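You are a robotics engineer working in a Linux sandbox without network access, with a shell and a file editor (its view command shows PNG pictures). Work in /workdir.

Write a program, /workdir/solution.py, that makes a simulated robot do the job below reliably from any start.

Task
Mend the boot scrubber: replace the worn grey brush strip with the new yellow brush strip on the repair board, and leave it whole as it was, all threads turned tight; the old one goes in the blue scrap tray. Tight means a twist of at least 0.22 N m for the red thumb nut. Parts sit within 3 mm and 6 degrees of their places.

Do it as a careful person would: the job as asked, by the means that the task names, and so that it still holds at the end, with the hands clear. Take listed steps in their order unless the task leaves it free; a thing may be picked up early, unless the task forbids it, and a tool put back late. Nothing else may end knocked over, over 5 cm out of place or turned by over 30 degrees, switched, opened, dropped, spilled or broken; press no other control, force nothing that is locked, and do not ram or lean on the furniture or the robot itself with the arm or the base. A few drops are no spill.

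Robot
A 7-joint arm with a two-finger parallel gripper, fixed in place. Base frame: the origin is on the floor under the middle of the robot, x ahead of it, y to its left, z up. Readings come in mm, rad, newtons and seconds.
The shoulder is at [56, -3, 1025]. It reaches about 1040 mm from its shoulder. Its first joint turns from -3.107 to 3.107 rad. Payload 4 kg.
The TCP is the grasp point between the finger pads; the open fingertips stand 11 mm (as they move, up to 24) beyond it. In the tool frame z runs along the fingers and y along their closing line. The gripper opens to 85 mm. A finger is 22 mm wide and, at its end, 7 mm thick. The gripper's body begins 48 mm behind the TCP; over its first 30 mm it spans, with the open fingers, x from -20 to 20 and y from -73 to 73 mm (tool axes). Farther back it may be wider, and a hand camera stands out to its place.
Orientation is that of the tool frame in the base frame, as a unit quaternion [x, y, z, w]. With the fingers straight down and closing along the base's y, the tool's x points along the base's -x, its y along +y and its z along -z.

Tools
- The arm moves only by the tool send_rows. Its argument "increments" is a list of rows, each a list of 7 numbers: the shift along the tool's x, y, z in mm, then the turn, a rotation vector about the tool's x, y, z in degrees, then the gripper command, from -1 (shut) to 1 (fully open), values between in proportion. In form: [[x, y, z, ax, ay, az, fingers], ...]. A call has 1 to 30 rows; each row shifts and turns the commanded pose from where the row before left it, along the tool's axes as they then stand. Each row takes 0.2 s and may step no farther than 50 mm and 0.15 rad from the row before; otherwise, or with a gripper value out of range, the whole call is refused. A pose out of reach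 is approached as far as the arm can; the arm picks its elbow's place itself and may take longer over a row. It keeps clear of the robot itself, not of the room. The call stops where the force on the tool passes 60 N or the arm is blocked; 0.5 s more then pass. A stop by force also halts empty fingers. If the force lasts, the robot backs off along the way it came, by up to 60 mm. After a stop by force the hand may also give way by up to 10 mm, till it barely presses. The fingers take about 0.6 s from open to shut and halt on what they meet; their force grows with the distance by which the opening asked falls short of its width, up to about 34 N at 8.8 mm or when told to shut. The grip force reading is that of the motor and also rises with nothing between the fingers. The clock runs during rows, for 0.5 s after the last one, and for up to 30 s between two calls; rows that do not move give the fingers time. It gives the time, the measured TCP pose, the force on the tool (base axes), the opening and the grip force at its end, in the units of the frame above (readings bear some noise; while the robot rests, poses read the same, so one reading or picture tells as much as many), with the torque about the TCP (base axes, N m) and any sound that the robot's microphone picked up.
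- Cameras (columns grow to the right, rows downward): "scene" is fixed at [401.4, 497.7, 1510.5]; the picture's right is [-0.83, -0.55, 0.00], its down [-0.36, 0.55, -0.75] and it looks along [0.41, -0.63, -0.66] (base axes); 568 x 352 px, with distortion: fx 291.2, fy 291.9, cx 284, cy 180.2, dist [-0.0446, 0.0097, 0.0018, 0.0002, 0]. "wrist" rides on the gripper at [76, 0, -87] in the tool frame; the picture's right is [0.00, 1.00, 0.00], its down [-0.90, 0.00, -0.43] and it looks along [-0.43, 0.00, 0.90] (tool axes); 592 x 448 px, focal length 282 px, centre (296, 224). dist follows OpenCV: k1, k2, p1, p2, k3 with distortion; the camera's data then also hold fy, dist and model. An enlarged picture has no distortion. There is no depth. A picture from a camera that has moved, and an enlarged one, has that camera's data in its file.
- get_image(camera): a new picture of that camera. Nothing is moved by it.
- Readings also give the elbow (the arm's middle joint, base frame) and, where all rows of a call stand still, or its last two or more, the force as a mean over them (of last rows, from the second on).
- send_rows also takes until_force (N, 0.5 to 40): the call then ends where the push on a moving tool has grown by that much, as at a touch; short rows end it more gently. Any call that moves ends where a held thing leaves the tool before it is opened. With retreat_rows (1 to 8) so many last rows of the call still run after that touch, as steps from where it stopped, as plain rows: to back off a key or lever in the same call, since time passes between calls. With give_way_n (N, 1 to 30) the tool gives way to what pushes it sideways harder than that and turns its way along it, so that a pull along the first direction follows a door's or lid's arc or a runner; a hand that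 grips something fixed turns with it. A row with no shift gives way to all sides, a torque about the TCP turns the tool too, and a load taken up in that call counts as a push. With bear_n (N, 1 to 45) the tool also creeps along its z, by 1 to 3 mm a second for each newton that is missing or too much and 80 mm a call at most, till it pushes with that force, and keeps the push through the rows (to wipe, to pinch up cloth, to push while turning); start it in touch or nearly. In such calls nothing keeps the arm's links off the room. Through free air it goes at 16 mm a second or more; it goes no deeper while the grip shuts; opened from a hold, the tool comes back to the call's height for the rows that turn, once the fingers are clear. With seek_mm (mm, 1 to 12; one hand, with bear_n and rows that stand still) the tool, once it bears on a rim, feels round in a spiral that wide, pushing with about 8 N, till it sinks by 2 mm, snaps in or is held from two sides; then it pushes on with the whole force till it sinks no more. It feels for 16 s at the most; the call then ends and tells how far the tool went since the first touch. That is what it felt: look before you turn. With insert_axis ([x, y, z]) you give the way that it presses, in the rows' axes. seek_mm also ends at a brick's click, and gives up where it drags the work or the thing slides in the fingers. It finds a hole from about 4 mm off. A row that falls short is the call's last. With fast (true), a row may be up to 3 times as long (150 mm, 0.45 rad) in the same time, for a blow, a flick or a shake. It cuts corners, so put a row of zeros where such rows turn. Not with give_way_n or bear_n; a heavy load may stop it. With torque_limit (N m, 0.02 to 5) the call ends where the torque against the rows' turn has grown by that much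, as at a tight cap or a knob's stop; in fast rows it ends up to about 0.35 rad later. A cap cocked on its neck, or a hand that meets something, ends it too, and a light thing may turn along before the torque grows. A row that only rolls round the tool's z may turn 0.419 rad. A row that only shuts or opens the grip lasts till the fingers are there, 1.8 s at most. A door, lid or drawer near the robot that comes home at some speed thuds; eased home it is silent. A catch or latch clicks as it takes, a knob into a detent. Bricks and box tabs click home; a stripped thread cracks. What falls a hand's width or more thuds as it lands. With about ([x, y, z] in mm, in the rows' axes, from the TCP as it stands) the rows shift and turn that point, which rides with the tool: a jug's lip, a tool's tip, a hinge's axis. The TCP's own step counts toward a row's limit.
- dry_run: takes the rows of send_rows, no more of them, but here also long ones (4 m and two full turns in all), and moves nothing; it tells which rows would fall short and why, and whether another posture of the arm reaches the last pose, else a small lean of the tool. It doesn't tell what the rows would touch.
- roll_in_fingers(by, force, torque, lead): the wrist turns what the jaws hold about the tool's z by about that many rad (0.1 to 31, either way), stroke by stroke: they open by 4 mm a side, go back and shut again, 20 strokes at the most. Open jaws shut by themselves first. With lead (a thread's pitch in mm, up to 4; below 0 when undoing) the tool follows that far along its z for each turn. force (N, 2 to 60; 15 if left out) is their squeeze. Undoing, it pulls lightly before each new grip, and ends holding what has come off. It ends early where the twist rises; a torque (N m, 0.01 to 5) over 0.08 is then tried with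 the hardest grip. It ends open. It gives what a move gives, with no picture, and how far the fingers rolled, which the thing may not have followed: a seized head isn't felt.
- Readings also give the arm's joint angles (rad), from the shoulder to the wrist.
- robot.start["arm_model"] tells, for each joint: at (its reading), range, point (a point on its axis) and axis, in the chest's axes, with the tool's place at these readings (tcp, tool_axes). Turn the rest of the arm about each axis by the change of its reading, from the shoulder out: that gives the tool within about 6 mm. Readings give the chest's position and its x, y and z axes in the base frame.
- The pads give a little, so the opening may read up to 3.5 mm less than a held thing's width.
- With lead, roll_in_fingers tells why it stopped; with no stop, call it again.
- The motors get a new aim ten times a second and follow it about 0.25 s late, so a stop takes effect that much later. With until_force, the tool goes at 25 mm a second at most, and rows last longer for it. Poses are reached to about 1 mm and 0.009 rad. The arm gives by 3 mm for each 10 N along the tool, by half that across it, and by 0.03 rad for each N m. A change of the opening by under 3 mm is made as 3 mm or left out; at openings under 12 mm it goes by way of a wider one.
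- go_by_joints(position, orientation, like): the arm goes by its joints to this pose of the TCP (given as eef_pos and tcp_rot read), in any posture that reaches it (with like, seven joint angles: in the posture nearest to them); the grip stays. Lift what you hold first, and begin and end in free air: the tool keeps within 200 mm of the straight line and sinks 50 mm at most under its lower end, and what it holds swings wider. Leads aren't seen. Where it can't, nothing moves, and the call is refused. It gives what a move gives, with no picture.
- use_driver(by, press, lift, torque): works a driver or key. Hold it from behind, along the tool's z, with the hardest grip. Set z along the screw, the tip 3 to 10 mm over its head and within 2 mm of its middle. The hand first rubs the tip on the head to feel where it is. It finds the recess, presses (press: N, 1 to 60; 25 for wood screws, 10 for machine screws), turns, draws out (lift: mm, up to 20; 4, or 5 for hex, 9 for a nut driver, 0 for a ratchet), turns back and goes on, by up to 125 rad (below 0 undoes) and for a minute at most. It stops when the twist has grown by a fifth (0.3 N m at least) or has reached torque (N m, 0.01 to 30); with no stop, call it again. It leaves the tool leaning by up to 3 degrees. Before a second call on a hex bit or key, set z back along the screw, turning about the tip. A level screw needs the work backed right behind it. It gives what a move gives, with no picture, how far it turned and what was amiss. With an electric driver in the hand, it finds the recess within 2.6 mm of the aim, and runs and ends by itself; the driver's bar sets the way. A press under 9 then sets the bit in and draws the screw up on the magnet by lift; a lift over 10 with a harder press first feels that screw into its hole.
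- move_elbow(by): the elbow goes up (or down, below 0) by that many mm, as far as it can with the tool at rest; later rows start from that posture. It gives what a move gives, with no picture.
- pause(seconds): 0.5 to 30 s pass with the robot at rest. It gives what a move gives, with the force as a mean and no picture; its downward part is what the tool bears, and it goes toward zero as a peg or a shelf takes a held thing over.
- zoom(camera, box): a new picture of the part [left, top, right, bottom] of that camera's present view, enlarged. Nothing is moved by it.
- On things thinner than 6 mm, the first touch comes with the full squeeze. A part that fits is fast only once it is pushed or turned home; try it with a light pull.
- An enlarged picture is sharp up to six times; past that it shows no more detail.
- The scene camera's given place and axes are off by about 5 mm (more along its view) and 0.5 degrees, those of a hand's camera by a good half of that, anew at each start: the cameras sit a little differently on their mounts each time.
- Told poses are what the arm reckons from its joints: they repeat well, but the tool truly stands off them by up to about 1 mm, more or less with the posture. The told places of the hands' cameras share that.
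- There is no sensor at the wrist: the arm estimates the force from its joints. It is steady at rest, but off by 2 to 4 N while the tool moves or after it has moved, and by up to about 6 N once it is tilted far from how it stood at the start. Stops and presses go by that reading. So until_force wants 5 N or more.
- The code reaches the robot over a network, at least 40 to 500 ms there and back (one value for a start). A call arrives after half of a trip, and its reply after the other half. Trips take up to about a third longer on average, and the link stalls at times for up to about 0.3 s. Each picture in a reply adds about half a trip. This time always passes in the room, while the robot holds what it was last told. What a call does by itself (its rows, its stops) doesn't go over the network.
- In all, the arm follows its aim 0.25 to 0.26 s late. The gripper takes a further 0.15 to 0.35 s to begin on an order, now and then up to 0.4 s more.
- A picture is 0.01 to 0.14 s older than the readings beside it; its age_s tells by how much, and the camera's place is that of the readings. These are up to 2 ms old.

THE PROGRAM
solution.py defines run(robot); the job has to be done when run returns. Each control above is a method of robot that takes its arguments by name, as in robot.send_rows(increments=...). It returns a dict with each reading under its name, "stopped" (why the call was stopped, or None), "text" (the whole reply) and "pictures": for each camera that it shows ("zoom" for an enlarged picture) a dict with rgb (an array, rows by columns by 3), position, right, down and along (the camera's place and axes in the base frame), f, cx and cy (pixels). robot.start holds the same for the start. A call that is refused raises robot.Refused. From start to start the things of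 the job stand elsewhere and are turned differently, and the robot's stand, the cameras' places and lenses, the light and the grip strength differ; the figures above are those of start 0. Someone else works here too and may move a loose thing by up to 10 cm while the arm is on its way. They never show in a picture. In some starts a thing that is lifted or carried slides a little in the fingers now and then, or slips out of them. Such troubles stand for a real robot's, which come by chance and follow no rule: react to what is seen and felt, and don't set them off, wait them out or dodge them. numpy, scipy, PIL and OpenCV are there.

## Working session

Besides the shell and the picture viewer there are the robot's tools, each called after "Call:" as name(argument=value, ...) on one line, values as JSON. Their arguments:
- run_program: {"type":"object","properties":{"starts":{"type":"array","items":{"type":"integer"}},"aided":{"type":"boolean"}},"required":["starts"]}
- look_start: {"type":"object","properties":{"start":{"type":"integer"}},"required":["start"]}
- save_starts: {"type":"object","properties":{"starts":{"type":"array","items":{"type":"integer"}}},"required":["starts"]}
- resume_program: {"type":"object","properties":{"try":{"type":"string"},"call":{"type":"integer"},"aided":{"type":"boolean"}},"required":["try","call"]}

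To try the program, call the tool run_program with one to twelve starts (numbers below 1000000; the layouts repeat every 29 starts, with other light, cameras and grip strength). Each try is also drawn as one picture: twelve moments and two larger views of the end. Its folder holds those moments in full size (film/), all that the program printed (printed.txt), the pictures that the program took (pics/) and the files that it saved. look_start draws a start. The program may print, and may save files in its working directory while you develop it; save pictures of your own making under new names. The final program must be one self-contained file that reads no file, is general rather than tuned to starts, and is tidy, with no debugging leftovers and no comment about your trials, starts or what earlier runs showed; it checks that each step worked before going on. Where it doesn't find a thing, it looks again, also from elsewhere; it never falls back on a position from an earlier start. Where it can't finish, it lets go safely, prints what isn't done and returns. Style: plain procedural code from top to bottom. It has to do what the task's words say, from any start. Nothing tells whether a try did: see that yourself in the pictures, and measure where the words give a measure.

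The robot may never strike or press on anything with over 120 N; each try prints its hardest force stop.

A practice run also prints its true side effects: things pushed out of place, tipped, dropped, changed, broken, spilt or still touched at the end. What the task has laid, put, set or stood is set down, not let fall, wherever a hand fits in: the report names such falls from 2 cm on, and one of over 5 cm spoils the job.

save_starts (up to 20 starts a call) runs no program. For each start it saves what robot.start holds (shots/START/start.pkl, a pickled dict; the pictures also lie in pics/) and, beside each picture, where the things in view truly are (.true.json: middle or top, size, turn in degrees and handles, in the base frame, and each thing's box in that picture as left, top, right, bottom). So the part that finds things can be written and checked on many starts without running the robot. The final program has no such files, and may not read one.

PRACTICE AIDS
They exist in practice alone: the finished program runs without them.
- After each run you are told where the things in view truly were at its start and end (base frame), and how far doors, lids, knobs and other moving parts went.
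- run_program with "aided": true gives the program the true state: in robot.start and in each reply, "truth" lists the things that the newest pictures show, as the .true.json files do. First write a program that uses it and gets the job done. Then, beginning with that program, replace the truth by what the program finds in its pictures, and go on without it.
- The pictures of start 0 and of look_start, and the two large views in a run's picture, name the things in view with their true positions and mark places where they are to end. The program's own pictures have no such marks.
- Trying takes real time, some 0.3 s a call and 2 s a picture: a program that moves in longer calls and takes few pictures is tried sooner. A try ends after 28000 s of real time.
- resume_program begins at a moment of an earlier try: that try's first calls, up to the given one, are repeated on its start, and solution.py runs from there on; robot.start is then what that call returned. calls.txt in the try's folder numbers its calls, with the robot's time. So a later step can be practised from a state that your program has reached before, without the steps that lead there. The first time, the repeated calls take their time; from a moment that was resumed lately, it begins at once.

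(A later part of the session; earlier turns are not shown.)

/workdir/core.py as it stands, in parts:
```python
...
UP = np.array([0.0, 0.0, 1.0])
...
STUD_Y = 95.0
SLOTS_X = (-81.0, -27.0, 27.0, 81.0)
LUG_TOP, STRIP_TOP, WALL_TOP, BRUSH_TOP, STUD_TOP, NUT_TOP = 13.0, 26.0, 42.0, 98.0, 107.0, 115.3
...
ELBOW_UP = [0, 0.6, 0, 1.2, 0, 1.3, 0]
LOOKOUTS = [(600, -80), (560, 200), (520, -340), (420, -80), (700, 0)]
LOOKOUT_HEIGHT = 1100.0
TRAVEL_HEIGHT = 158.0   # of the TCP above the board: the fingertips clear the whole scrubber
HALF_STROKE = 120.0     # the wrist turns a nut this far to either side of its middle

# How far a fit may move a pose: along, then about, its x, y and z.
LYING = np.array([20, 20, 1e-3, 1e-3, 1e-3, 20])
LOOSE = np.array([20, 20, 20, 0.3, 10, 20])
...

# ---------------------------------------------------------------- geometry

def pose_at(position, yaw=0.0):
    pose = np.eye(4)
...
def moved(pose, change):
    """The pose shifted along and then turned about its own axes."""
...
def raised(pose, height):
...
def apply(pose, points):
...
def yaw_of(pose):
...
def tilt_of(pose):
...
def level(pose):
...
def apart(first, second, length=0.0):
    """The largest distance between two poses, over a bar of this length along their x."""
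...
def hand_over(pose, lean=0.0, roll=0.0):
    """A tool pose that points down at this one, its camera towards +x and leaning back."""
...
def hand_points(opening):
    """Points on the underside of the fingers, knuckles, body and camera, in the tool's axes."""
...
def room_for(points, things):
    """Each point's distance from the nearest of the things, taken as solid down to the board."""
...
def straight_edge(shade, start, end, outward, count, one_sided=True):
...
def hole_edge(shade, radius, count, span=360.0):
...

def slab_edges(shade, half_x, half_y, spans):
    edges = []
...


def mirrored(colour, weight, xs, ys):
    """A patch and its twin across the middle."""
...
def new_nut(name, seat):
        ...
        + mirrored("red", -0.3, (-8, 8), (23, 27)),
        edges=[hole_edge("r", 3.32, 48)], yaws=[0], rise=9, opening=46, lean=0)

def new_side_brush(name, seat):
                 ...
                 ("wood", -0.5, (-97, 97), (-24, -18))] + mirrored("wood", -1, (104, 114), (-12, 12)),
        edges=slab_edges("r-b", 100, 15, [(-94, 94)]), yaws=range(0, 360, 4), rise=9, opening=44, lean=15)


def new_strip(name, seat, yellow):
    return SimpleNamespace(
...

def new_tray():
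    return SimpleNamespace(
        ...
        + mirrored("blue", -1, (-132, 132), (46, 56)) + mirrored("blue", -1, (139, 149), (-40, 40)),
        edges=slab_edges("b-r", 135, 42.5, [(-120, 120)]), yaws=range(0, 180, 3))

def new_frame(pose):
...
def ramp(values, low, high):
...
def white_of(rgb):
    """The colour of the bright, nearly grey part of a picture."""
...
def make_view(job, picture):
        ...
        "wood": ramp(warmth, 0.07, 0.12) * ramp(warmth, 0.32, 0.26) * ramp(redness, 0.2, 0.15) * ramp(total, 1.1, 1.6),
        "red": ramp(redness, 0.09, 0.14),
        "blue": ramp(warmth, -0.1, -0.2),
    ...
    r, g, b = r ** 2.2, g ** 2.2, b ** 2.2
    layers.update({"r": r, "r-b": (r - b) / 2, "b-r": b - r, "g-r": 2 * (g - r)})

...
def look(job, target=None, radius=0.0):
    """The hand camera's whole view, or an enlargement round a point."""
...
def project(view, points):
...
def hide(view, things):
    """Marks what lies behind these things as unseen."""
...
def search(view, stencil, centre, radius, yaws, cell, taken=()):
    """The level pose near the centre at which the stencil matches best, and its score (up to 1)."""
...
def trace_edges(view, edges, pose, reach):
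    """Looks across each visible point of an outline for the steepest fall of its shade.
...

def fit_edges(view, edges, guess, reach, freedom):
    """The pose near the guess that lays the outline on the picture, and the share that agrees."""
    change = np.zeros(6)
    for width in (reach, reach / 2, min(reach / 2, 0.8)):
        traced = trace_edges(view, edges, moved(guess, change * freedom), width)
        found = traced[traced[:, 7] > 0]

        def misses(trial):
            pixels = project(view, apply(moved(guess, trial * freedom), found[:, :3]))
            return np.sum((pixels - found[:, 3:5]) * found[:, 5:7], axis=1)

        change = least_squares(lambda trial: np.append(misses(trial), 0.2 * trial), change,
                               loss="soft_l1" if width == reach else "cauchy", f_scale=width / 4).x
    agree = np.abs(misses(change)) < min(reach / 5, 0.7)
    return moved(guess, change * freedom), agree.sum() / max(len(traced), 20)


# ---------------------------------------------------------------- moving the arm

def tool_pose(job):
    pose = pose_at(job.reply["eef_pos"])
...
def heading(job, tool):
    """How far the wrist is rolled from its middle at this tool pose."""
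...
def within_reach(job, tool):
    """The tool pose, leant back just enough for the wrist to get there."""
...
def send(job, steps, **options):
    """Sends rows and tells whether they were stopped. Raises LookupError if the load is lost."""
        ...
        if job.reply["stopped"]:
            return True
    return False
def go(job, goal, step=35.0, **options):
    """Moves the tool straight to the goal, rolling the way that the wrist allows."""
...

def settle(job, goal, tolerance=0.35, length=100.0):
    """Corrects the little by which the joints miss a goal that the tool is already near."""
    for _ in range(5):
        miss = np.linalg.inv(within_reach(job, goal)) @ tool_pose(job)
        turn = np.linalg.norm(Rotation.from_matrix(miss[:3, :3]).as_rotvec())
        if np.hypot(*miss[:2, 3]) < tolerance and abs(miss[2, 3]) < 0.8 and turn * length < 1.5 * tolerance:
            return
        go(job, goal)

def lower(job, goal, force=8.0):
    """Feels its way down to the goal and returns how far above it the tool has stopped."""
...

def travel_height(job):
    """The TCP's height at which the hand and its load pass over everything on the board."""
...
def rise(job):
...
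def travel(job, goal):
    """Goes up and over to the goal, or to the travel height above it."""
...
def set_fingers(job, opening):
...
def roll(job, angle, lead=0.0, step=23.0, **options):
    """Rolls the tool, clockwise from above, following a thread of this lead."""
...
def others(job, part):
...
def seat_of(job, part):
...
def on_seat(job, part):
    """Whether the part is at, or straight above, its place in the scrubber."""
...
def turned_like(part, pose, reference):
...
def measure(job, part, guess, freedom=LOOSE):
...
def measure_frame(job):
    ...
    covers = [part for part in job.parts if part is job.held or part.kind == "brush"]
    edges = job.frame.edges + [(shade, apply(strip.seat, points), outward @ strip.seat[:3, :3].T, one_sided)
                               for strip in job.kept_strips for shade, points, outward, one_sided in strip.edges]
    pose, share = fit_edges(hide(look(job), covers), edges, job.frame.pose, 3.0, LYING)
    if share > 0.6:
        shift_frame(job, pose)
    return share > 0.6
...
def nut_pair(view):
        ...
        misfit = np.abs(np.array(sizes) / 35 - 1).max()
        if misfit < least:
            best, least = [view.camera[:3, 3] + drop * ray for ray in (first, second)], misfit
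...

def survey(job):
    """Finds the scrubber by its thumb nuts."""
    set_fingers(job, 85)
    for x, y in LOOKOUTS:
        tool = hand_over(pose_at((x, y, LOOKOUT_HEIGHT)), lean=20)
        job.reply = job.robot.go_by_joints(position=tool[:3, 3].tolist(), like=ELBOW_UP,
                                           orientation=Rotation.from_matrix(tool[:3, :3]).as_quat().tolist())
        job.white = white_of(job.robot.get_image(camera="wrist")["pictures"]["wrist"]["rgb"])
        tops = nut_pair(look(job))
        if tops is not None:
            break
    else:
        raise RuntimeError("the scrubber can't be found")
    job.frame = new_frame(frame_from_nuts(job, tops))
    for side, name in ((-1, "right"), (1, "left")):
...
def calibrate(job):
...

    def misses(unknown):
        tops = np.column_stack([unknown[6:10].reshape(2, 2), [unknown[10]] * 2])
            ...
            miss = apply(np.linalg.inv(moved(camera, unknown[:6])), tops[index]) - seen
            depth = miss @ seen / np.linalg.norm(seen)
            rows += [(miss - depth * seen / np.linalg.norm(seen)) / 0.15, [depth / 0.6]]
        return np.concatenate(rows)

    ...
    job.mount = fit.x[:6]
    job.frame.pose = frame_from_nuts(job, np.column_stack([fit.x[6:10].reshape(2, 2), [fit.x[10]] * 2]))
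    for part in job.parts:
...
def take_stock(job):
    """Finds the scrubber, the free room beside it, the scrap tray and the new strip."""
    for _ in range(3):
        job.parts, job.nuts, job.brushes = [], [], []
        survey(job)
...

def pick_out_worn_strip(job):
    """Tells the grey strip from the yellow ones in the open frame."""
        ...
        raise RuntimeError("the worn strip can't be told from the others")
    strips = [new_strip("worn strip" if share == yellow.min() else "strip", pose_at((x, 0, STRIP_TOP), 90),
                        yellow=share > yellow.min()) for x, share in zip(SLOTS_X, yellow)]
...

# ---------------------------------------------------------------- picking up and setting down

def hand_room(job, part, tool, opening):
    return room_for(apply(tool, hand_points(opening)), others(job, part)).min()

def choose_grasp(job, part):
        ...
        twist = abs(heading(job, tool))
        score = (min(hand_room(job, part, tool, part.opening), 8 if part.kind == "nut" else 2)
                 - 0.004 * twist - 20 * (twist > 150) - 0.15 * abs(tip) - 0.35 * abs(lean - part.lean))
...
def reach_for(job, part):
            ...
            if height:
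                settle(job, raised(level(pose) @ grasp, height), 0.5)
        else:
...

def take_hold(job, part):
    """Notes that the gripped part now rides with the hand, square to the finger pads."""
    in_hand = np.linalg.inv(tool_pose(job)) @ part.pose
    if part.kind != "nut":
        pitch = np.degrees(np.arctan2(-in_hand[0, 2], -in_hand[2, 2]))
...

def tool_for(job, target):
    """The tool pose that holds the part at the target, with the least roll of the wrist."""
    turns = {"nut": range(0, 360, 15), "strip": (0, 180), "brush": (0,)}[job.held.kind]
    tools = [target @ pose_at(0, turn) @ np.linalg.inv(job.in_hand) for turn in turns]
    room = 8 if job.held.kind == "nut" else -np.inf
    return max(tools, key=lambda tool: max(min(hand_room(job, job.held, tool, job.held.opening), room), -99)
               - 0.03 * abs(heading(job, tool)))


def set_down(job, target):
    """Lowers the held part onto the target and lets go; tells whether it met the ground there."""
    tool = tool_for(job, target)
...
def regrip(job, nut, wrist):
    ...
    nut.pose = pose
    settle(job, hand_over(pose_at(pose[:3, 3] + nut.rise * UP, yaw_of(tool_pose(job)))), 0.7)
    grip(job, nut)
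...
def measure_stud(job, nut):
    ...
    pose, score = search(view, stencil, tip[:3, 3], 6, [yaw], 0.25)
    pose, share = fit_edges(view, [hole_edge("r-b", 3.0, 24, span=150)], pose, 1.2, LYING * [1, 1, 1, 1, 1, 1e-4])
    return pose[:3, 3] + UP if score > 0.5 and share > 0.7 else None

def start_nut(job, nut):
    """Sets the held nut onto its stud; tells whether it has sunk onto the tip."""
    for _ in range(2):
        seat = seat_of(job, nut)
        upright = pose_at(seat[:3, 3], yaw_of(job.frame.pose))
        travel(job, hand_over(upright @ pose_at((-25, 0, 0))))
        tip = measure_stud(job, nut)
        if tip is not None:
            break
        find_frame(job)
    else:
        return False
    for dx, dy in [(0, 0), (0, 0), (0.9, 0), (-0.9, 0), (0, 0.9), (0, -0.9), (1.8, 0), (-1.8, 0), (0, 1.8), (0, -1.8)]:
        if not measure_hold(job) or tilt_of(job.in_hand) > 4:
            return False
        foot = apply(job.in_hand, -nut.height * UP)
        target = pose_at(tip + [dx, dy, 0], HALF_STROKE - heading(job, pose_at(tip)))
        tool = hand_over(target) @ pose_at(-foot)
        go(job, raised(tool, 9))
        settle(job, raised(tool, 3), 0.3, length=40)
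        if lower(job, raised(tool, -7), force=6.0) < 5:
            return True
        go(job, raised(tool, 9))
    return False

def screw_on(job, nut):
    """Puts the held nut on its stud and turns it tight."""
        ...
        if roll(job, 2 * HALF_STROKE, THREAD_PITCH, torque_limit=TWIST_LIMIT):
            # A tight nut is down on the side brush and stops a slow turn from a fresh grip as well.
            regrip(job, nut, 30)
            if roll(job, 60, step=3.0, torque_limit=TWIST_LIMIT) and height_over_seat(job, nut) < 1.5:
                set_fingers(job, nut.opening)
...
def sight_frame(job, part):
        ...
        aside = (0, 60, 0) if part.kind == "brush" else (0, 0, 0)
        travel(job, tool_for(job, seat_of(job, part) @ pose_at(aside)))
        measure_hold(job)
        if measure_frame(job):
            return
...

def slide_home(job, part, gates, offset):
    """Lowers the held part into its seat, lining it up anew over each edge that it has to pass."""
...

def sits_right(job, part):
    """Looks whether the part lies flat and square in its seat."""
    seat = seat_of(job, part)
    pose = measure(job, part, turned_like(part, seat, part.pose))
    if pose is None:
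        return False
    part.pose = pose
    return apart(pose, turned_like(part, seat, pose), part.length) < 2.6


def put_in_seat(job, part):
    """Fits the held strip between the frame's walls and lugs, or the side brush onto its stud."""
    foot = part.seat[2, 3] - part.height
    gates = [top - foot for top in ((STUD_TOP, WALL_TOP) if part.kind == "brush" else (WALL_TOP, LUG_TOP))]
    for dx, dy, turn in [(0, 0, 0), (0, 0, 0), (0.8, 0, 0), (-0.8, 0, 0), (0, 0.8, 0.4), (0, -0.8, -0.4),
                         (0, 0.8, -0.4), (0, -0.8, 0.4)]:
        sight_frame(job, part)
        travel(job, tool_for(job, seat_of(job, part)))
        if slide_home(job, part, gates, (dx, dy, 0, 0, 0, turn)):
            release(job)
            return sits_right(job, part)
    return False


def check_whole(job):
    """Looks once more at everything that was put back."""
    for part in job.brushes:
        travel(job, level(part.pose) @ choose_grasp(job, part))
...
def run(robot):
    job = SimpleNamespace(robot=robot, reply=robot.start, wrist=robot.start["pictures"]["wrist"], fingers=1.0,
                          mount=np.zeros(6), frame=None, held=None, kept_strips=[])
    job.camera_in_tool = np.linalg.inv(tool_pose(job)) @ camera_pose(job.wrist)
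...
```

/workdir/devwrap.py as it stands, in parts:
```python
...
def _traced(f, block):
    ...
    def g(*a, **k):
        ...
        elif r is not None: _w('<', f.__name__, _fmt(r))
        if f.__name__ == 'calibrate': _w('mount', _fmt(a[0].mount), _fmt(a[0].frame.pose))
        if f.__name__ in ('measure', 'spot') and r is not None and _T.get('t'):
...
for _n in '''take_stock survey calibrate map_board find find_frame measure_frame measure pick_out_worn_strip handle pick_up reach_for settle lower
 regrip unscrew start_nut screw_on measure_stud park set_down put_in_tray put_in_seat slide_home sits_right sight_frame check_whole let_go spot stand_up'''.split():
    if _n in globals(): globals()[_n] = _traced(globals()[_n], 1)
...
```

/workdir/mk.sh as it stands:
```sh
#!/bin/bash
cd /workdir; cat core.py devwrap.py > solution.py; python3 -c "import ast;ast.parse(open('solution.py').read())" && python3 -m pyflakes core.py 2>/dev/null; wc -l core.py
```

View /workdir/tmp/s.png

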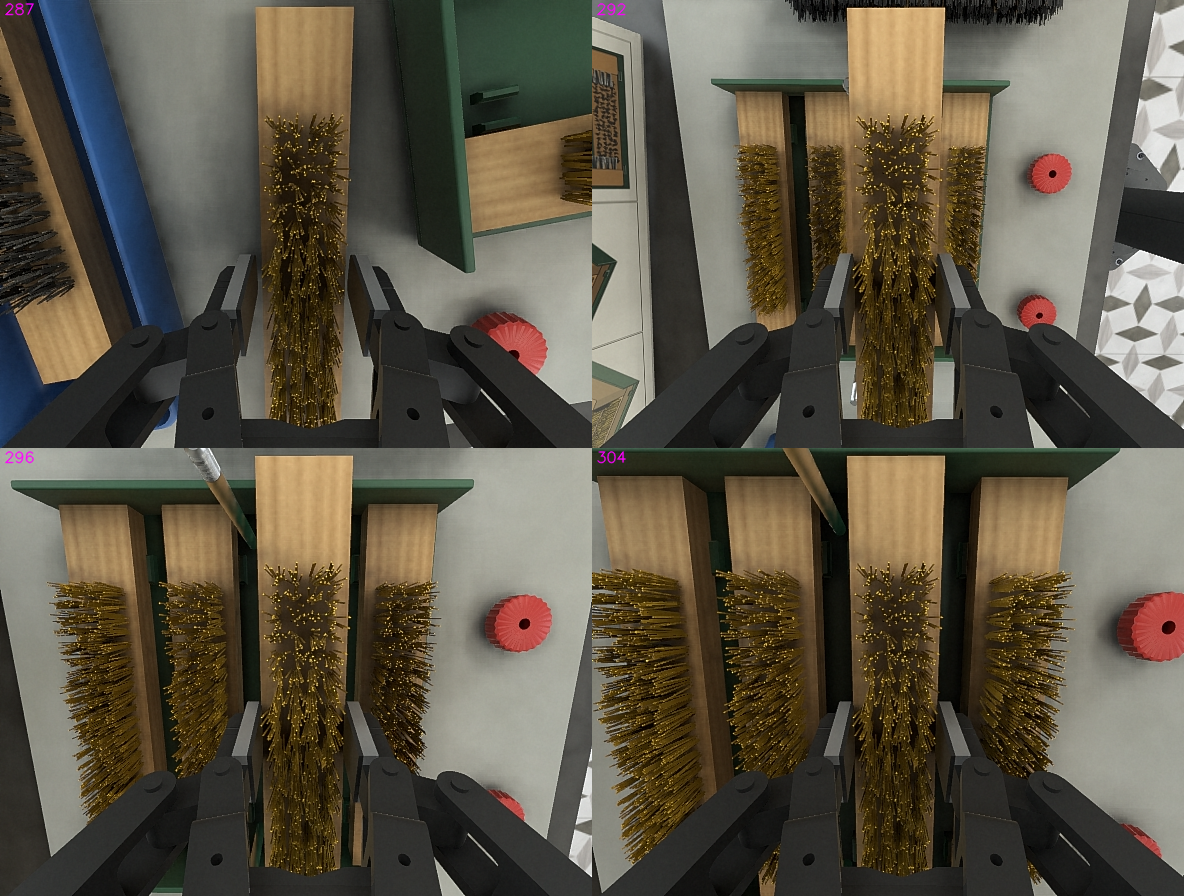

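```bash
cd /workdir && cp core.py tmp/core_v1.py && python3 - <<'EOF'
s=open('core.py').read()
def rep(a,b,n=1):
    global s
    assert s.count(a)==n,(a,s.count(a))
    s=s.replace(a,b)
def between(a,b,new):
    global s
    i=s.index(a); j=s.index(b,i); s=s[:i]+new+s[j:]

between('LYING = np','\n\n# ---------------------------------------------------------------- geometry','''FLAT = np.array([20, 20, 0, 0, 0, 20])
LYING = np.array([20, 20, 2, 0, 0, 20])
LOOSE = np.array([20, 20, 20, 0, 10, 20])
PINCHED = np.array([20, 20, 20, 0, 10, 0.5])
ROUND = np.array([20, 20, 40, 10, 10, 0])
''')
between('def slab_edges','def mirrored','''def slab_edges(shade, half_x, half_y):
    ends = [((side * half_x, 4 - half_y, 0), (side * half_x, half_y - 4, 0), (side, 0, 0), 12) for side in (-1, 1)]
    sides = [((6 - half_x, side * half_y, 0), (half_x - 6, side * half_y, 0), (0, side, 0), 45) for side in (-1, 1)]
    return [straight_edge(shade, *run) for run in ends + sides]


''')
rep('hole_edge("r", 3.32, 48)','hole_edge("r", 3.345, 48)')
rep('slab_edges("r-b", 100, 15, [(-94, 94)])','slab_edges("tan", 100, 15)')
rep('slab_edges("b-r", 135, 42.5, [(-120, 120)])','slab_edges("b-r", 135, 42.5)')
between('def new_strip','def new_tray','''def strip_stencil(yellow):
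    return ([("yellow", 1.5 if yellow else -1.5, (-68, 68), (-9, 9)), ("wood", -1, (-68, 68), (-9, 9))]
            + mirrored("wood", 1.5, (84, 107), (-15, 15)) + mirrored("wood", -0.7, (114, 122), (-15, 15))
            + mirrored("wood", -0.7, (-105, 105), (22, 28)))


def new_strip(name, seat):
    return SimpleNamespace(
        name=name, kind="strip", seat=seat, pose=None, length=220, width=36, height=18,
        boxes=[((-110, 110), (-18, 18), (-18, 0)), ((-76, 76), (-15, 15), (0, 21))],
        stencil=strip_stencil(yellow=True),
        edges=slab_edges("tan", 110, 18), yaws=range(0, 180, 4), rise=12, opening=42, lean=20)


''')
rep('"red": ramp(redness, 0.09, 0.14),','"red": ramp(np.minimum(redness, (r - 2 * g + b) / total), 0.07, 0.12),')
rep('"r-b": (r - b) / 2,','"tan": np.minimum((r - b) / 2, g - b),')
between('def fit_edges','# ---------------------------------------------------------------- moving','''def fit_edges(view, edges, guess, reach, freedom):
    """The pose near the guess that lays the outline on the picture, and the share that agrees."""
    change = np.zeros(6)
    pixel = np.linalg.norm(guess[:3, 3] - view.camera[:3, 3]) / view.f
    for width in (reach, reach / 2, min(reach / 2, 0.8)):
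        traced = trace_edges(view, edges, moved(guess, change * freedom), width)
        found = traced[traced[:, 7] > 0]
        spread = max(width / 4, 0.6 * pixel)

        def misses(trial):
            pixels = project(view, apply(moved(guess, trial * freedom), found[:, :3]))
            return np.sum((pixels - found[:, 3:5]) * found[:, 5:7], axis=1)

        change = least_squares(lambda trial: np.append(spread * np.arctan(misses(trial) / spread), 0.2 * trial),
                               change).x
    agree = np.abs(misses(change)) < max(min(reach / 5, 0.7), 1.2 * pixel)
    return moved(guess, change * freedom), agree.sum() / max(len(traced), 20)


''')
between('def settle','def lower','''def settle(job, goal, tolerance=0.6):
    """Takes out most of the little by which the joints have missed a goal."""
    for _ in range(3):
        miss = np.linalg.inv(tool_pose(job)) @ within_reach(job, goal)
        turn = Rotation.from_matrix(miss[:3, :3]).as_rotvec(degrees=True)
        if np.hypot(*miss[:2, 3]) < tolerance and abs(miss[2, 3]) < 1.2 and np.abs(turn).max() < 0.6 * tolerance:
            return
        send(job, [np.append(0.6 * miss[:3, 3], 0.5 * turn), np.zeros(6)])


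''')
rep('''def travel_height(job):''','''def feel_in(job):
    """Bears lightly on the rim that the held part has met and feels round for the hole."""
    send(job, [np.zeros(6)] * 2, bear_n=7, seek_mm=4, insert_axis=(-tool_pose(job)[2, :3]).tolist())


def travel_height(job):''')
between('    edges = job.frame.edges + [','    if share > 0.6:','''    edges = job.frame.edges + [(shade, apply(strip.seat, points), outward @ strip.seat[:3, :3].T, one_sided)
                               for strip in job.strips if strip is not job.held and on_seat(job, strip)
                               for shade, points, outward, one_sided in strip.edges]
    pose, share = fit_edges(hide(look(job), covers), edges, job.frame.pose, 3.0, FLAT)
''')
rep('''        if misfit < least:''','''        if misfit < least and NUT_DROPS[0] < drop < NUT_DROPS[1]:''')
rep('''LOOKOUT_HEIGHT = 1100.0
''','''LOOKOUT_HEIGHT = 1100.0
NUT_DROPS = (200.0, 480.0)  # how far below the camera the nuts may be at a lookout
''')
between('def survey','    def misses(unknown)','''def lay_out(job, pose):
    """Sets up the model of the whole scrubber at this pose of its frame."""
    job.frame = new_frame(pose)
    sides = ((-1, "right"), (1, "left"))
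    job.nuts = [new_nut(f"{name} thumb nut", pose_at((0, side * STUD_Y, NUT_TOP))) for side, name in sides]
    job.brushes = [new_side_brush(f"{name} side brush", pose_at((0, side * STUD_Y, BRUSH_TOP), 90 + 90 * side))
                   for side, name in sides]
    job.strips = [new_strip("strip", pose_at((x, 0, STRIP_TOP), 90)) for x in SLOTS_X]
    job.parts = job.nuts + job.brushes + job.strips
    for part in job.parts:
        part.pose = seat_of(job, part)


def sight_scrubber(job, x, y):
    """Looks from high over a place for two thumb nuts on two side brushes."""
    tool = hand_over(pose_at((x, y, LOOKOUT_HEIGHT)), lean=20)
    job.reply = job.robot.go_by_joints(position=tool[:3, 3].tolist(), like=ELBOW_UP,
                                       orientation=Rotation.from_matrix(tool[:3, :3]).as_quat().tolist())
    job.white = white_of(job.robot.get_image(camera="wrist")["pictures"]["wrist"]["rgb"])
    view = look(job)
    tops = nut_pair(view)
    if tops is None:
        return False
    lay_out(job, frame_from_nuts(job, tops))
    return all(search(view, brush.stencil, brush.pose[:3, 3], 8, [yaw_of(brush.pose)], 2.0)[1] > 0.2
               for brush in job.brushes)


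def calibrate(job):
    """Finds how the hand camera truly sits, from views of both nuts' holes from near and far."""
    sightings = []
    for index, nut in enumerate(job.nuts):
        inward = -np.sign(nut.seat[1, 3])
        for back, aside, height, turn, lean in ((50, 130, 170, 0, 20), (50, 0, 170, 0, 20), (0, 0, 60, 0, 22),
                                                (0, 0, 35, 80, 0), (0, 0, 35, -80, 0), (25, 0, 40, 0, 0)):
            place = pose_at(nut.pose[:3, 3], yaw_of(job.frame.pose) + turn)
            travel(job, hand_over(place @ pose_at((-back, inward * aside, height)), lean))
            pose = measure(job, nut, level(nut.pose))
            if pose is None:
                return False
            camera = tool_pose(job) @ job.camera_in_tool
            sightings.append((index, camera, apply(np.linalg.inv(moved(camera, job.mount)), pose[:3, 3])))
            nut.pose = level(pose)

''')
between('            depth = miss @ seen','        return np.concatenate(rows)','''            distance = np.linalg.norm(seen)
            depth = miss @ seen / distance
            rows += [(miss - depth * seen / distance) / (0.1 + distance / 2000), [depth / (distance / 170) ** 2]]
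''')
between('    job.frame.pose = frame_from_nuts(job, np.column','    return True','''    lay_out(job, frame_from_nuts(job, np.column_stack([fit.x[6:10].reshape(2, 2), [fit.x[10]] * 2])))
''')
between('    for _ in range(3):\n        job.parts, job.nuts','def pick_out_worn_strip','''    set_fingers(job, 85)
    if not any(sight_scrubber(job, x, y) and calibrate(job) for x, y in LOOKOUTS):
        job.frame = None
        raise RuntimeError("the scrubber can't be found")
    map_board(job)
    job.tray, job.spare = new_tray(), new_strip("new strip", None)
    job.parts += [job.tray, job.spare]
    find(job, job.tray)
    find(job, job.spare)


''')
between('    strips = [new_strip("worn strip" if','# ---------------------------------------------------------------- picking up','''    job.worn = job.strips[np.argmin(yellow)]
    job.worn.name, job.worn.stencil = "worn strip", strip_stencil(yellow=False)
    job.spare.seat = job.worn.seat
    job.strips.append(job.spare)


''')
rep('settle(job, raised(level(pose) @ grasp, height), 0.5)','settle(job, raised(level(pose) @ grasp, height), 0.8)')
rep('yaw_of(tool_pose(job)))), 0.7)','yaw_of(tool_pose(job)))), 0.9)')
rep('[hole_edge("r-b", 3.0, 24, span=150)], pose, 1.2, LYING * [1, 1, 1, 1, 1, 1e-4])','[hole_edge("tan", 3.0, 24, span=150)], pose, 1.2, FLAT * [1, 1, 0, 0, 0, 0])')
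between('def start_nut','def screw_on','''def start_nut(job, nut):
    """Sets the held nut onto its stud; tells whether it has sunk onto the tip."""
    for _ in range(4):
        travel(job, hand_over(seat_of(job, nut) @ pose_at((-25, 0, 0))))
        tip = measure_stud(job, nut)
        if tip is None:
            find_frame(job)
            continue
        if not measure_hold(job) or tilt_of(job.in_hand) > 4:
            return False
        foot = apply(job.in_hand, -nut.height * UP)
        tool = hand_over(pose_at(tip, HALF_STROKE - heading(job, pose_at(tip)))) @ pose_at(-foot)
        go(job, raised(tool, 9))
        go(job, raised(tool, 3))
        settle(job, raised(tool, 3))
        if lower(job, raised(tool, -7), force=6.0) > 5:
            feel_in(job)
        if -6 < job.reply["eef_pos"][2] - tool[2, 3] < -2:
            return True
    return False


''')
rep('''and stops a slow turn from a fresh grip as well.
            regrip(job, nut, 30)
            if roll(job, 60, step=3.0,''','''and stops a short turn from a fresh grip as well.
            regrip(job, nut, 30)
            if roll(job, 60, step=7.0,''')
between('def slide_home','def sits_right','''def line_up(job, target, height):
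    """Brings the held part to this height over the target, allowing for how it sits in the fingers."""
    lower(job, raised(tool_for(job, target), height + 7))
    measure_hold(job)
    tool = tool_for(job, target)
    lower(job, raised(tool, height))
    settle(job, raised(tool, height))
    return tool


def slide_on_brush(job, target):
    """Lowers the held side brush down its stud and past the frame's wall."""
    tool = line_up(job, target, STUD_TOP - STRIP_TOP + 3)
    over_wall = raised(tool, WALL_TOP - STRIP_TOP + 3)
    if lower(job, over_wall) > 3:
        feel_in(job)
    else:
        settle(job, over_wall)
    lower(job, raised(tool, -4))


def slide_in_strip(job, target):
    """Lowers the held strip between the walls and then the lugs; it tips if an end catches."""
    strip = job.held
    for edge in (WALL_TOP, LUG_TOP):
        gate = edge - (STRIP_TOP - strip.height)
        tool = line_up(job, target, gate + 3)
        lower(job, raised(tool, gate - 9))
        measure_hold(job)
        if tilt_of(strip.pose) > 1.5 or height_over_seat(job, strip) > gate - 3:
            return


''')
between('def put_in_seat','def check_whole','''def put_in_seat(job, part):
    """Fits the held strip into its slot, or the side brush onto its stud."""
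    nudge = np.zeros(3)
    for across, turn in [(0, 0), (0, 0), (0.8, 0.4), (-0.8, -0.4), (0.8, -0.4), (-0.8, 0.4)]:
        sight_frame(job, part)
        target = pose_at(nudge) @ seat_of(job, part) @ pose_at((0, across, 0), turn)
        travel(job, tool_for(job, target))
        (slide_on_brush if part.kind == "brush" else slide_in_strip)(job, target)
        if sits_right(job, part):
            release(job)
            return sits_right(job, part)
        if tilt_of(part.pose) > 1.5:
            nudge -= 0.6 * np.sign(part.pose[2, 0]) * level(part.pose)[:3, 0]  # away from the end that caught
    return False


''')
rep('mount=np.zeros(6), frame=None, held=None, kept_strips=[])','mount=np.zeros(6), frame=None, held=None)')
rep('''    seat = seat_of(job, part)
    pose = measure(job, part, turned_like(part, seat, part.pose))
    if pose is None:
        return False
    part.pose = pose
    return apart(pose, turned_like(part, seat, pose), part.length) < 2.6
''','''    pose = measure(job, part, part.pose)
    if pose is None:
        return False
    part.pose = pose
    return apart(pose, turned_like(part, seat_of(job, part), pose), part.length) < 2.6
''')
open('core.py','w').write(s)
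d=open('devwrap.py').read()
d=d.replace("regrip unscrew","sight_scrubber line_up slide_on_brush slide_in_strip feel_in regrip unscrew").replace("if f.__name__ == 'calibrate': _w(","if f.__name__ == 'calibrate' and r: _w(")
open('devwrap.py','w').write(d)
EOF
./mk.sh
cat > reg.py <<'EOF'
"""re-run logged measure / measure_frame calls with the present core.py"""
import sys
from off import *
np.set_printoptions(precision=1,suppress=True,linewidth=200)
P=r'<(\S+) (\S+) (\S+)\|(\S+) (\S+) (\S+)>'
def mk(g):
    g=[float(x) for x in g]; p=C.pose_at(g[:3]); p[:3,:3]=C.Rotation.from_euler('ZYX',g[3:],degrees=True).as_matrix(); return p
def fmt(p): return '<%.1f %.1f %.1f|%.1f %.1f %.1f>'%(*p[:3,3],*C.Rotation.from_matrix(p[:3,:3]).as_euler('ZYX',degrees=True))
def cases(R,kind):
    for m in re.finditer(r'> measure ([a-z ]*'+kind+r') '+P+r'(.*)\n *#(\d+) zoom.*\n(?: *search.*\n)? *fit_edges -> \((.*)\)\n(?:.*< measure.*\n *truth (.*))?',R.txt):
        yield m.group(1),mk(m.groups()[1:7]),m.group(8),int(m.group(9)),m.group(10),m.group(11)
if __name__=='__main__':
    kind=sys.argv[1]
    for run in sys.argv[2:]:
        R=load(run)
        part={'strip':C.new_strip('s',None),'brush':C.new_side_brush('b',None)}[kind]
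        for name,g,fr,n,old,tr in cases(R,kind):
            p,sh=C.fit_edges(view(R,n),part.edges,g,5.0,C.PINCHED if fr.strip() else C.LOOSE)
            print(run[4:],n,'H' if fr.strip() else ' ',fmt(p),'%.2f'%sh,'old',old,tr)
EOF
python3 reg.py strip 017_start0 017_start7; python3 reg.py brush 017_start7 | cut -c1-60 | head -12
```

```text
1116 core.py
start0 232   <623.8 -189.1 785.5|90.1 0.8 0.0> 1.00 old <623.7 -189.4 784.8|90.1 0.4 -0.5>,1.00 [623.0, -190.0, 785.0] -90.0 0 [767.0, 804.0]
start0 235   <623.4 -188.9 785.9|90.1 0.2 -0.0> 1.00 old <623.3 -189.0 785.3|90.1 0.2 0.1>,1.00 [623.0, -190.0, 785.0] -90.0 0 [767.0, 804.0]
start0 237   <623.2 -188.9 785.8|90.1 0.2 -0.0> 0.78 old <623.3 -189.0 785.8|90.0 0.0 -0.0>,1.00 [623.0, -190.0, 785.0] -90.0 0 [767.0, 804.0]
start0 240 H <626.3 -191.3 918.3|89.2 -6.4 -0.3> 0.78 old <624.6 -190.1 907.4|90.1 -0.3 -0.3>,1.00 [624.0, -191.0, 907.0] -90.0 0 [888.0, 925.0]
start0 242 H <623.9 87.7 909.7|-179.4 -0.9 -0.3> 0.93 old <624.1 88.0 908.4|-179.7 -0.4 -0.3>,1.00 [624.0, 88.0, 907.0] 0.0 0 [888.0, 926.0]
start0 251   <627.3 88.3 781.5|-179.9 -0.3 -0.0> 1.00 old <626.8 88.3 781.3|-179.9 0.3 0.1>,1.00 [626.0, 88.0, 781.0] 0.0 0 [763.0, 800.0]
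start0 254   <625.1 -14.4 777.5|0.1 -0.7 -0.0> 0.98 old <625.5 -14.5 776.8|0.1 -0.1 0.1>,1.00 [625.0, -15.0, 778.0] 0.0 0 [759.0, 798.0]
start0 257   <624.8 -14.7 777.8|0.1 -0.3 0.0> 1.00 old <625.1 -14.7 777.0|0.1 -0.3 0.0>,1.00 [625.0, -15.0, 778.0] 0.0 0 [759.0, 798.0]
start0 261   <624.6 -15.0 777.7|0.0 -0.1 0.0> 0.86 old <624.6 -14.8 778.3|-0.0 0.3 0.0>,1.00 [625.0, -15.0, 778.0] 0.0 0 [759.0, 798.0]
start0 264 H <623.8 -14.4 906.7|0.3 0.1 0.1> 0.95 old <623.9 -14.4 905.3|0.3 -0.6 0.1>,1.00 [624.0, -14.0, 907.0] 0.0 0 [887.0, 927.0]
start0 266 H <623.3 -188.4 906.7|-90.1 0.4 0.3> 0.57 old <623.3 -188.1 906.1|-90.0 0.1 0.3>,1.00 [623.0, -189.0, 907.0] -90.0 0 [887.0, 928.0]
start0 270 H <623.2 -189.3 830.6|-90.1 0.2 0.3> 0.90 old <623.1 -189.5 831.2|-90.0 0.7 0.3>,1.00 [623.0, -190.0, 831.0] -90.0 0 [811.0, 852.0]
start0 278 H <623.8 -189.1 798.7|-90.1 -0.5 0.1> 0.87 old <623.8 -189.1 798.6|-90.1 -0.6 0.0>,1.00 [624.0, -190.0, 800.0] -90.0 0 [780.0, 820.0]
start0 286   <624.3 -189.4 785.5|-90.0 -0.6 -0.0> 0.97 old <624.3 -189.3 785.2|-90.0 -0.6 -0.1>,1.00 [624.0, -190.0, 786.0] -90.0 0 [767.0, 806.0]
start7 244   <723.1 -89.3 786.7|90.0 0.7 0.0> 1.00 old <723.1 -89.7 785.8|90.0 0.1 0.1>,1.00 [723.0, -90.0, 785.0] -90.0 0 [767.0, 804.0]
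start7 247   <723.3 -89.3 786.5|90.0 0.3 0.0> 1.00 old <723.2 -89.5 786.0|90.0 0.3 -0.0>,1.00 [723.0, -90.0, 785.0] -90.0 0 [767.0, 804.0]
start7 251   <723.5 -89.5 786.4|90.0 0.1 -0.0> 0.89 old <723.5 -89.7 787.5|90.0 -0.7 0.0>,1.00 [723.0, -90.0, 785.0] -90.0 0 [767.0, 804.0]
start7 254 H <722.9 -89.2 907.9|89.9 0.0 0.1> 0.70 old <722.8 -89.4 907.9|90.0 0.0 0.1>,0.70 None
start7 256 H <725.5 186.7 908.1|179.6 1.4 -0.2> 0.90 old <725.8 186.5 906.8|179.7 2.2 -0.2>,0.70 None
start7 267 H <724.1 186.4 907.0|179.6 1.1 -0.3> 0.91 old <724.0 186.2 906.1|179.6 1.7 -0.2>,1.00 [724.0, 186.0, 907.0] 0.0 1 [887.0, 926.0]
start7 276   <727.2 187.1 782.7|-180.0 -0.2 -0.0> 1.00 old <726.6 187.0 782.4|-180.0 0.7 -0.0>,1.00 [727.0, 188.0, 781.0] 0.0 0 [763.0, 800.0]
start7 279   <636.8 81.9 778.6|-11.0 -0.5 -0.0> 0.99 old <637.4 81.7 777.6|-11.0 0.5 0.0>,1.00 [637.0, 82.0, 778.0] -11.0 0 [759.0, 798.0]
start7 282   <636.4 81.9 779.0|-11.0 -0.3 -0.0> 1.00 old <636.8 81.7 778.0|-11.0 -0.2 0.0>,1.00 [637.0, 82.0, 778.0] -11.0 0 [759.0, 798.0]
start7 287   <636.6 81.8 778.6|-11.0 0.0 0.0> 0.84 old <636.7 81.8 778.1|-11.0 -0.1 -0.0>,1.00 [637.0, 82.0, 778.0] -11.0 0 [759.0, 798.0]
start7 290 H <637.2 81.8 906.9|-11.0 0.3 -0.1> 0.85 old <637.4 82.0 904.5|-11.1 -0.9 -0.1>,1.00 [638.0, 82.0, 906.0] -11.0 0 [886.0, 925.0]
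start7 292 H <726.5 -90.4 903.9|-89.8 -0.5 0.1> 0.61 old <726.1 -90.7 906.0|-89.6 0.8 0.1>,1.00 [726.0, -91.0, 906.0] -90.0 1 [884.0, 928.0]
start7 296 H <721.9 -89.6 831.3|-89.9 0.2 0.1> 0.86 old <721.8 -89.7 831.9|-89.9 0.7 0.1>,1.00 [721.0, -90.0, 831.0] -90.0 0 [811.0, 851.0]
start7 304 H <722.8 -89.8 800.6|-89.6 -0.4 0.3> 0.83 old <722.8 -89.8 800.3|-89.6 -0.6 0.3>,1.00 [722.0, -90.0, 800.0] -90.0 1 [780.0, 821.0]
start7 314   <722.5 -90.3 786.3|-90.1 -0.3 0.0> 0.99 old <722.4 -90.4 785.8|-90.1 -0.0 -0.0>,1.00 [722.0, -91.0, 786.0] -90.0 0 [767.0, 806.0]
start7 178   <749.6 -185.2 858.0|0.0 0.0 0.0> 1.00 old <749.
start7 181   <749.8 -185.0 858.0|-0.0 -0.1 0.0> 1.00 old <74
start7 183   <749.6 -185.3 858.0|0.0 -0.2 -0.0> 1.00 old <74
start7 186 H <749.6 -185.2 956.5|0.0 -0.0 0.2> 0.97 old <749
start7 188 H <706.7 -282.9 957.4|0.0 -0.0 0.2> 0.97 old <706
start7 196   <749.9 4.9 857.9|-180.0 0.0 0.0> 1.00 old <742.
start7 199   <750.0 4.6 857.7|180.0 0.2 0.0> 1.00 old <750.0
start7 204   <749.9 4.4 857.9|180.0 -0.0 0.0> 1.00 old <743.
start7 207   <749.9 4.9 857.9|180.0 0.2 0.0> 1.00 old <749.9
start7 212   <750.0 4.7 857.8|180.0 0.0 -0.0> 1.00 old <750.
start7 215   <750.0 4.9 857.7|180.0 0.1 -0.0> 1.00 old <750.
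start7 220   <749.8 4.8 857.7|180.0 0.2 -0.0> 1.00 old <749.
```

```bash
cd /workdir && python3 - <<'EOF'
s=open('core.py').read()
def rep(a,b,n=1):
    global s
    assert s.count(a)==n,(a,s.count(a))
    s=s.replace(a,b)
rep('''        take_hold(job, part)
    rise(job)
    measure_hold(job)
''','''        take_hold(job, part)
    rise(job)
''')
rep('''        travel(job, tool_for(job, seat_of(job, part) @ pose_at(aside)))
        measure_hold(job)
''','''        travel(job, tool_for(job, seat_of(job, part) @ pose_at(aside)))
''')
i=s.index('def tool_for'); j=s.index('def set_down')
s=s[:i]+'''def tool_for(job, target):
    """The tool pose that holds the part at the target, with room for the fingers and little roll."""
    part = job.held
    turns = {"nut": range(0, 360, 15), "strip": (0, 180), "brush": (0,)}[part.kind]
    tools = [target @ pose_at(0, turn) @ np.linalg.inv(job.in_hand) for turn in turns]
    if part.kind == "nut":
        return max(tools, key=lambda tool: min(hand_room(job, part, tool), 8) - 0.03 * abs(heading(job, tool)))
    return min(tools, key=lambda tool: abs(heading(job, tool)))


'''+s[j:]
rep('''def hand_room(job, part, tool, opening):
    return room_for(apply(tool, hand_points(opening)), others(job, part)).min()''','''def hand_room(job, part, tool):
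    return room_for(apply(tool, hand_points(part.opening)), others(job, part)).min()''')
rep('hand_room(job, part, tool, part.opening)','hand_room(job, part, tool)')
rep('''    for _ in range(5):
        target = raised(tray.pose, 4 + strip.height - tray.height)
        tool = tool_for(job, target)
        travel(job, tool)
''','''    for _ in range(5):
        target = raised(tray.pose, 4 + strip.height - tray.height)
        travel(job, tool_for(job, target))
''')
open('core.py','w').write(s)
EOF
./mk.sh
```

```text
1114 core.py
```

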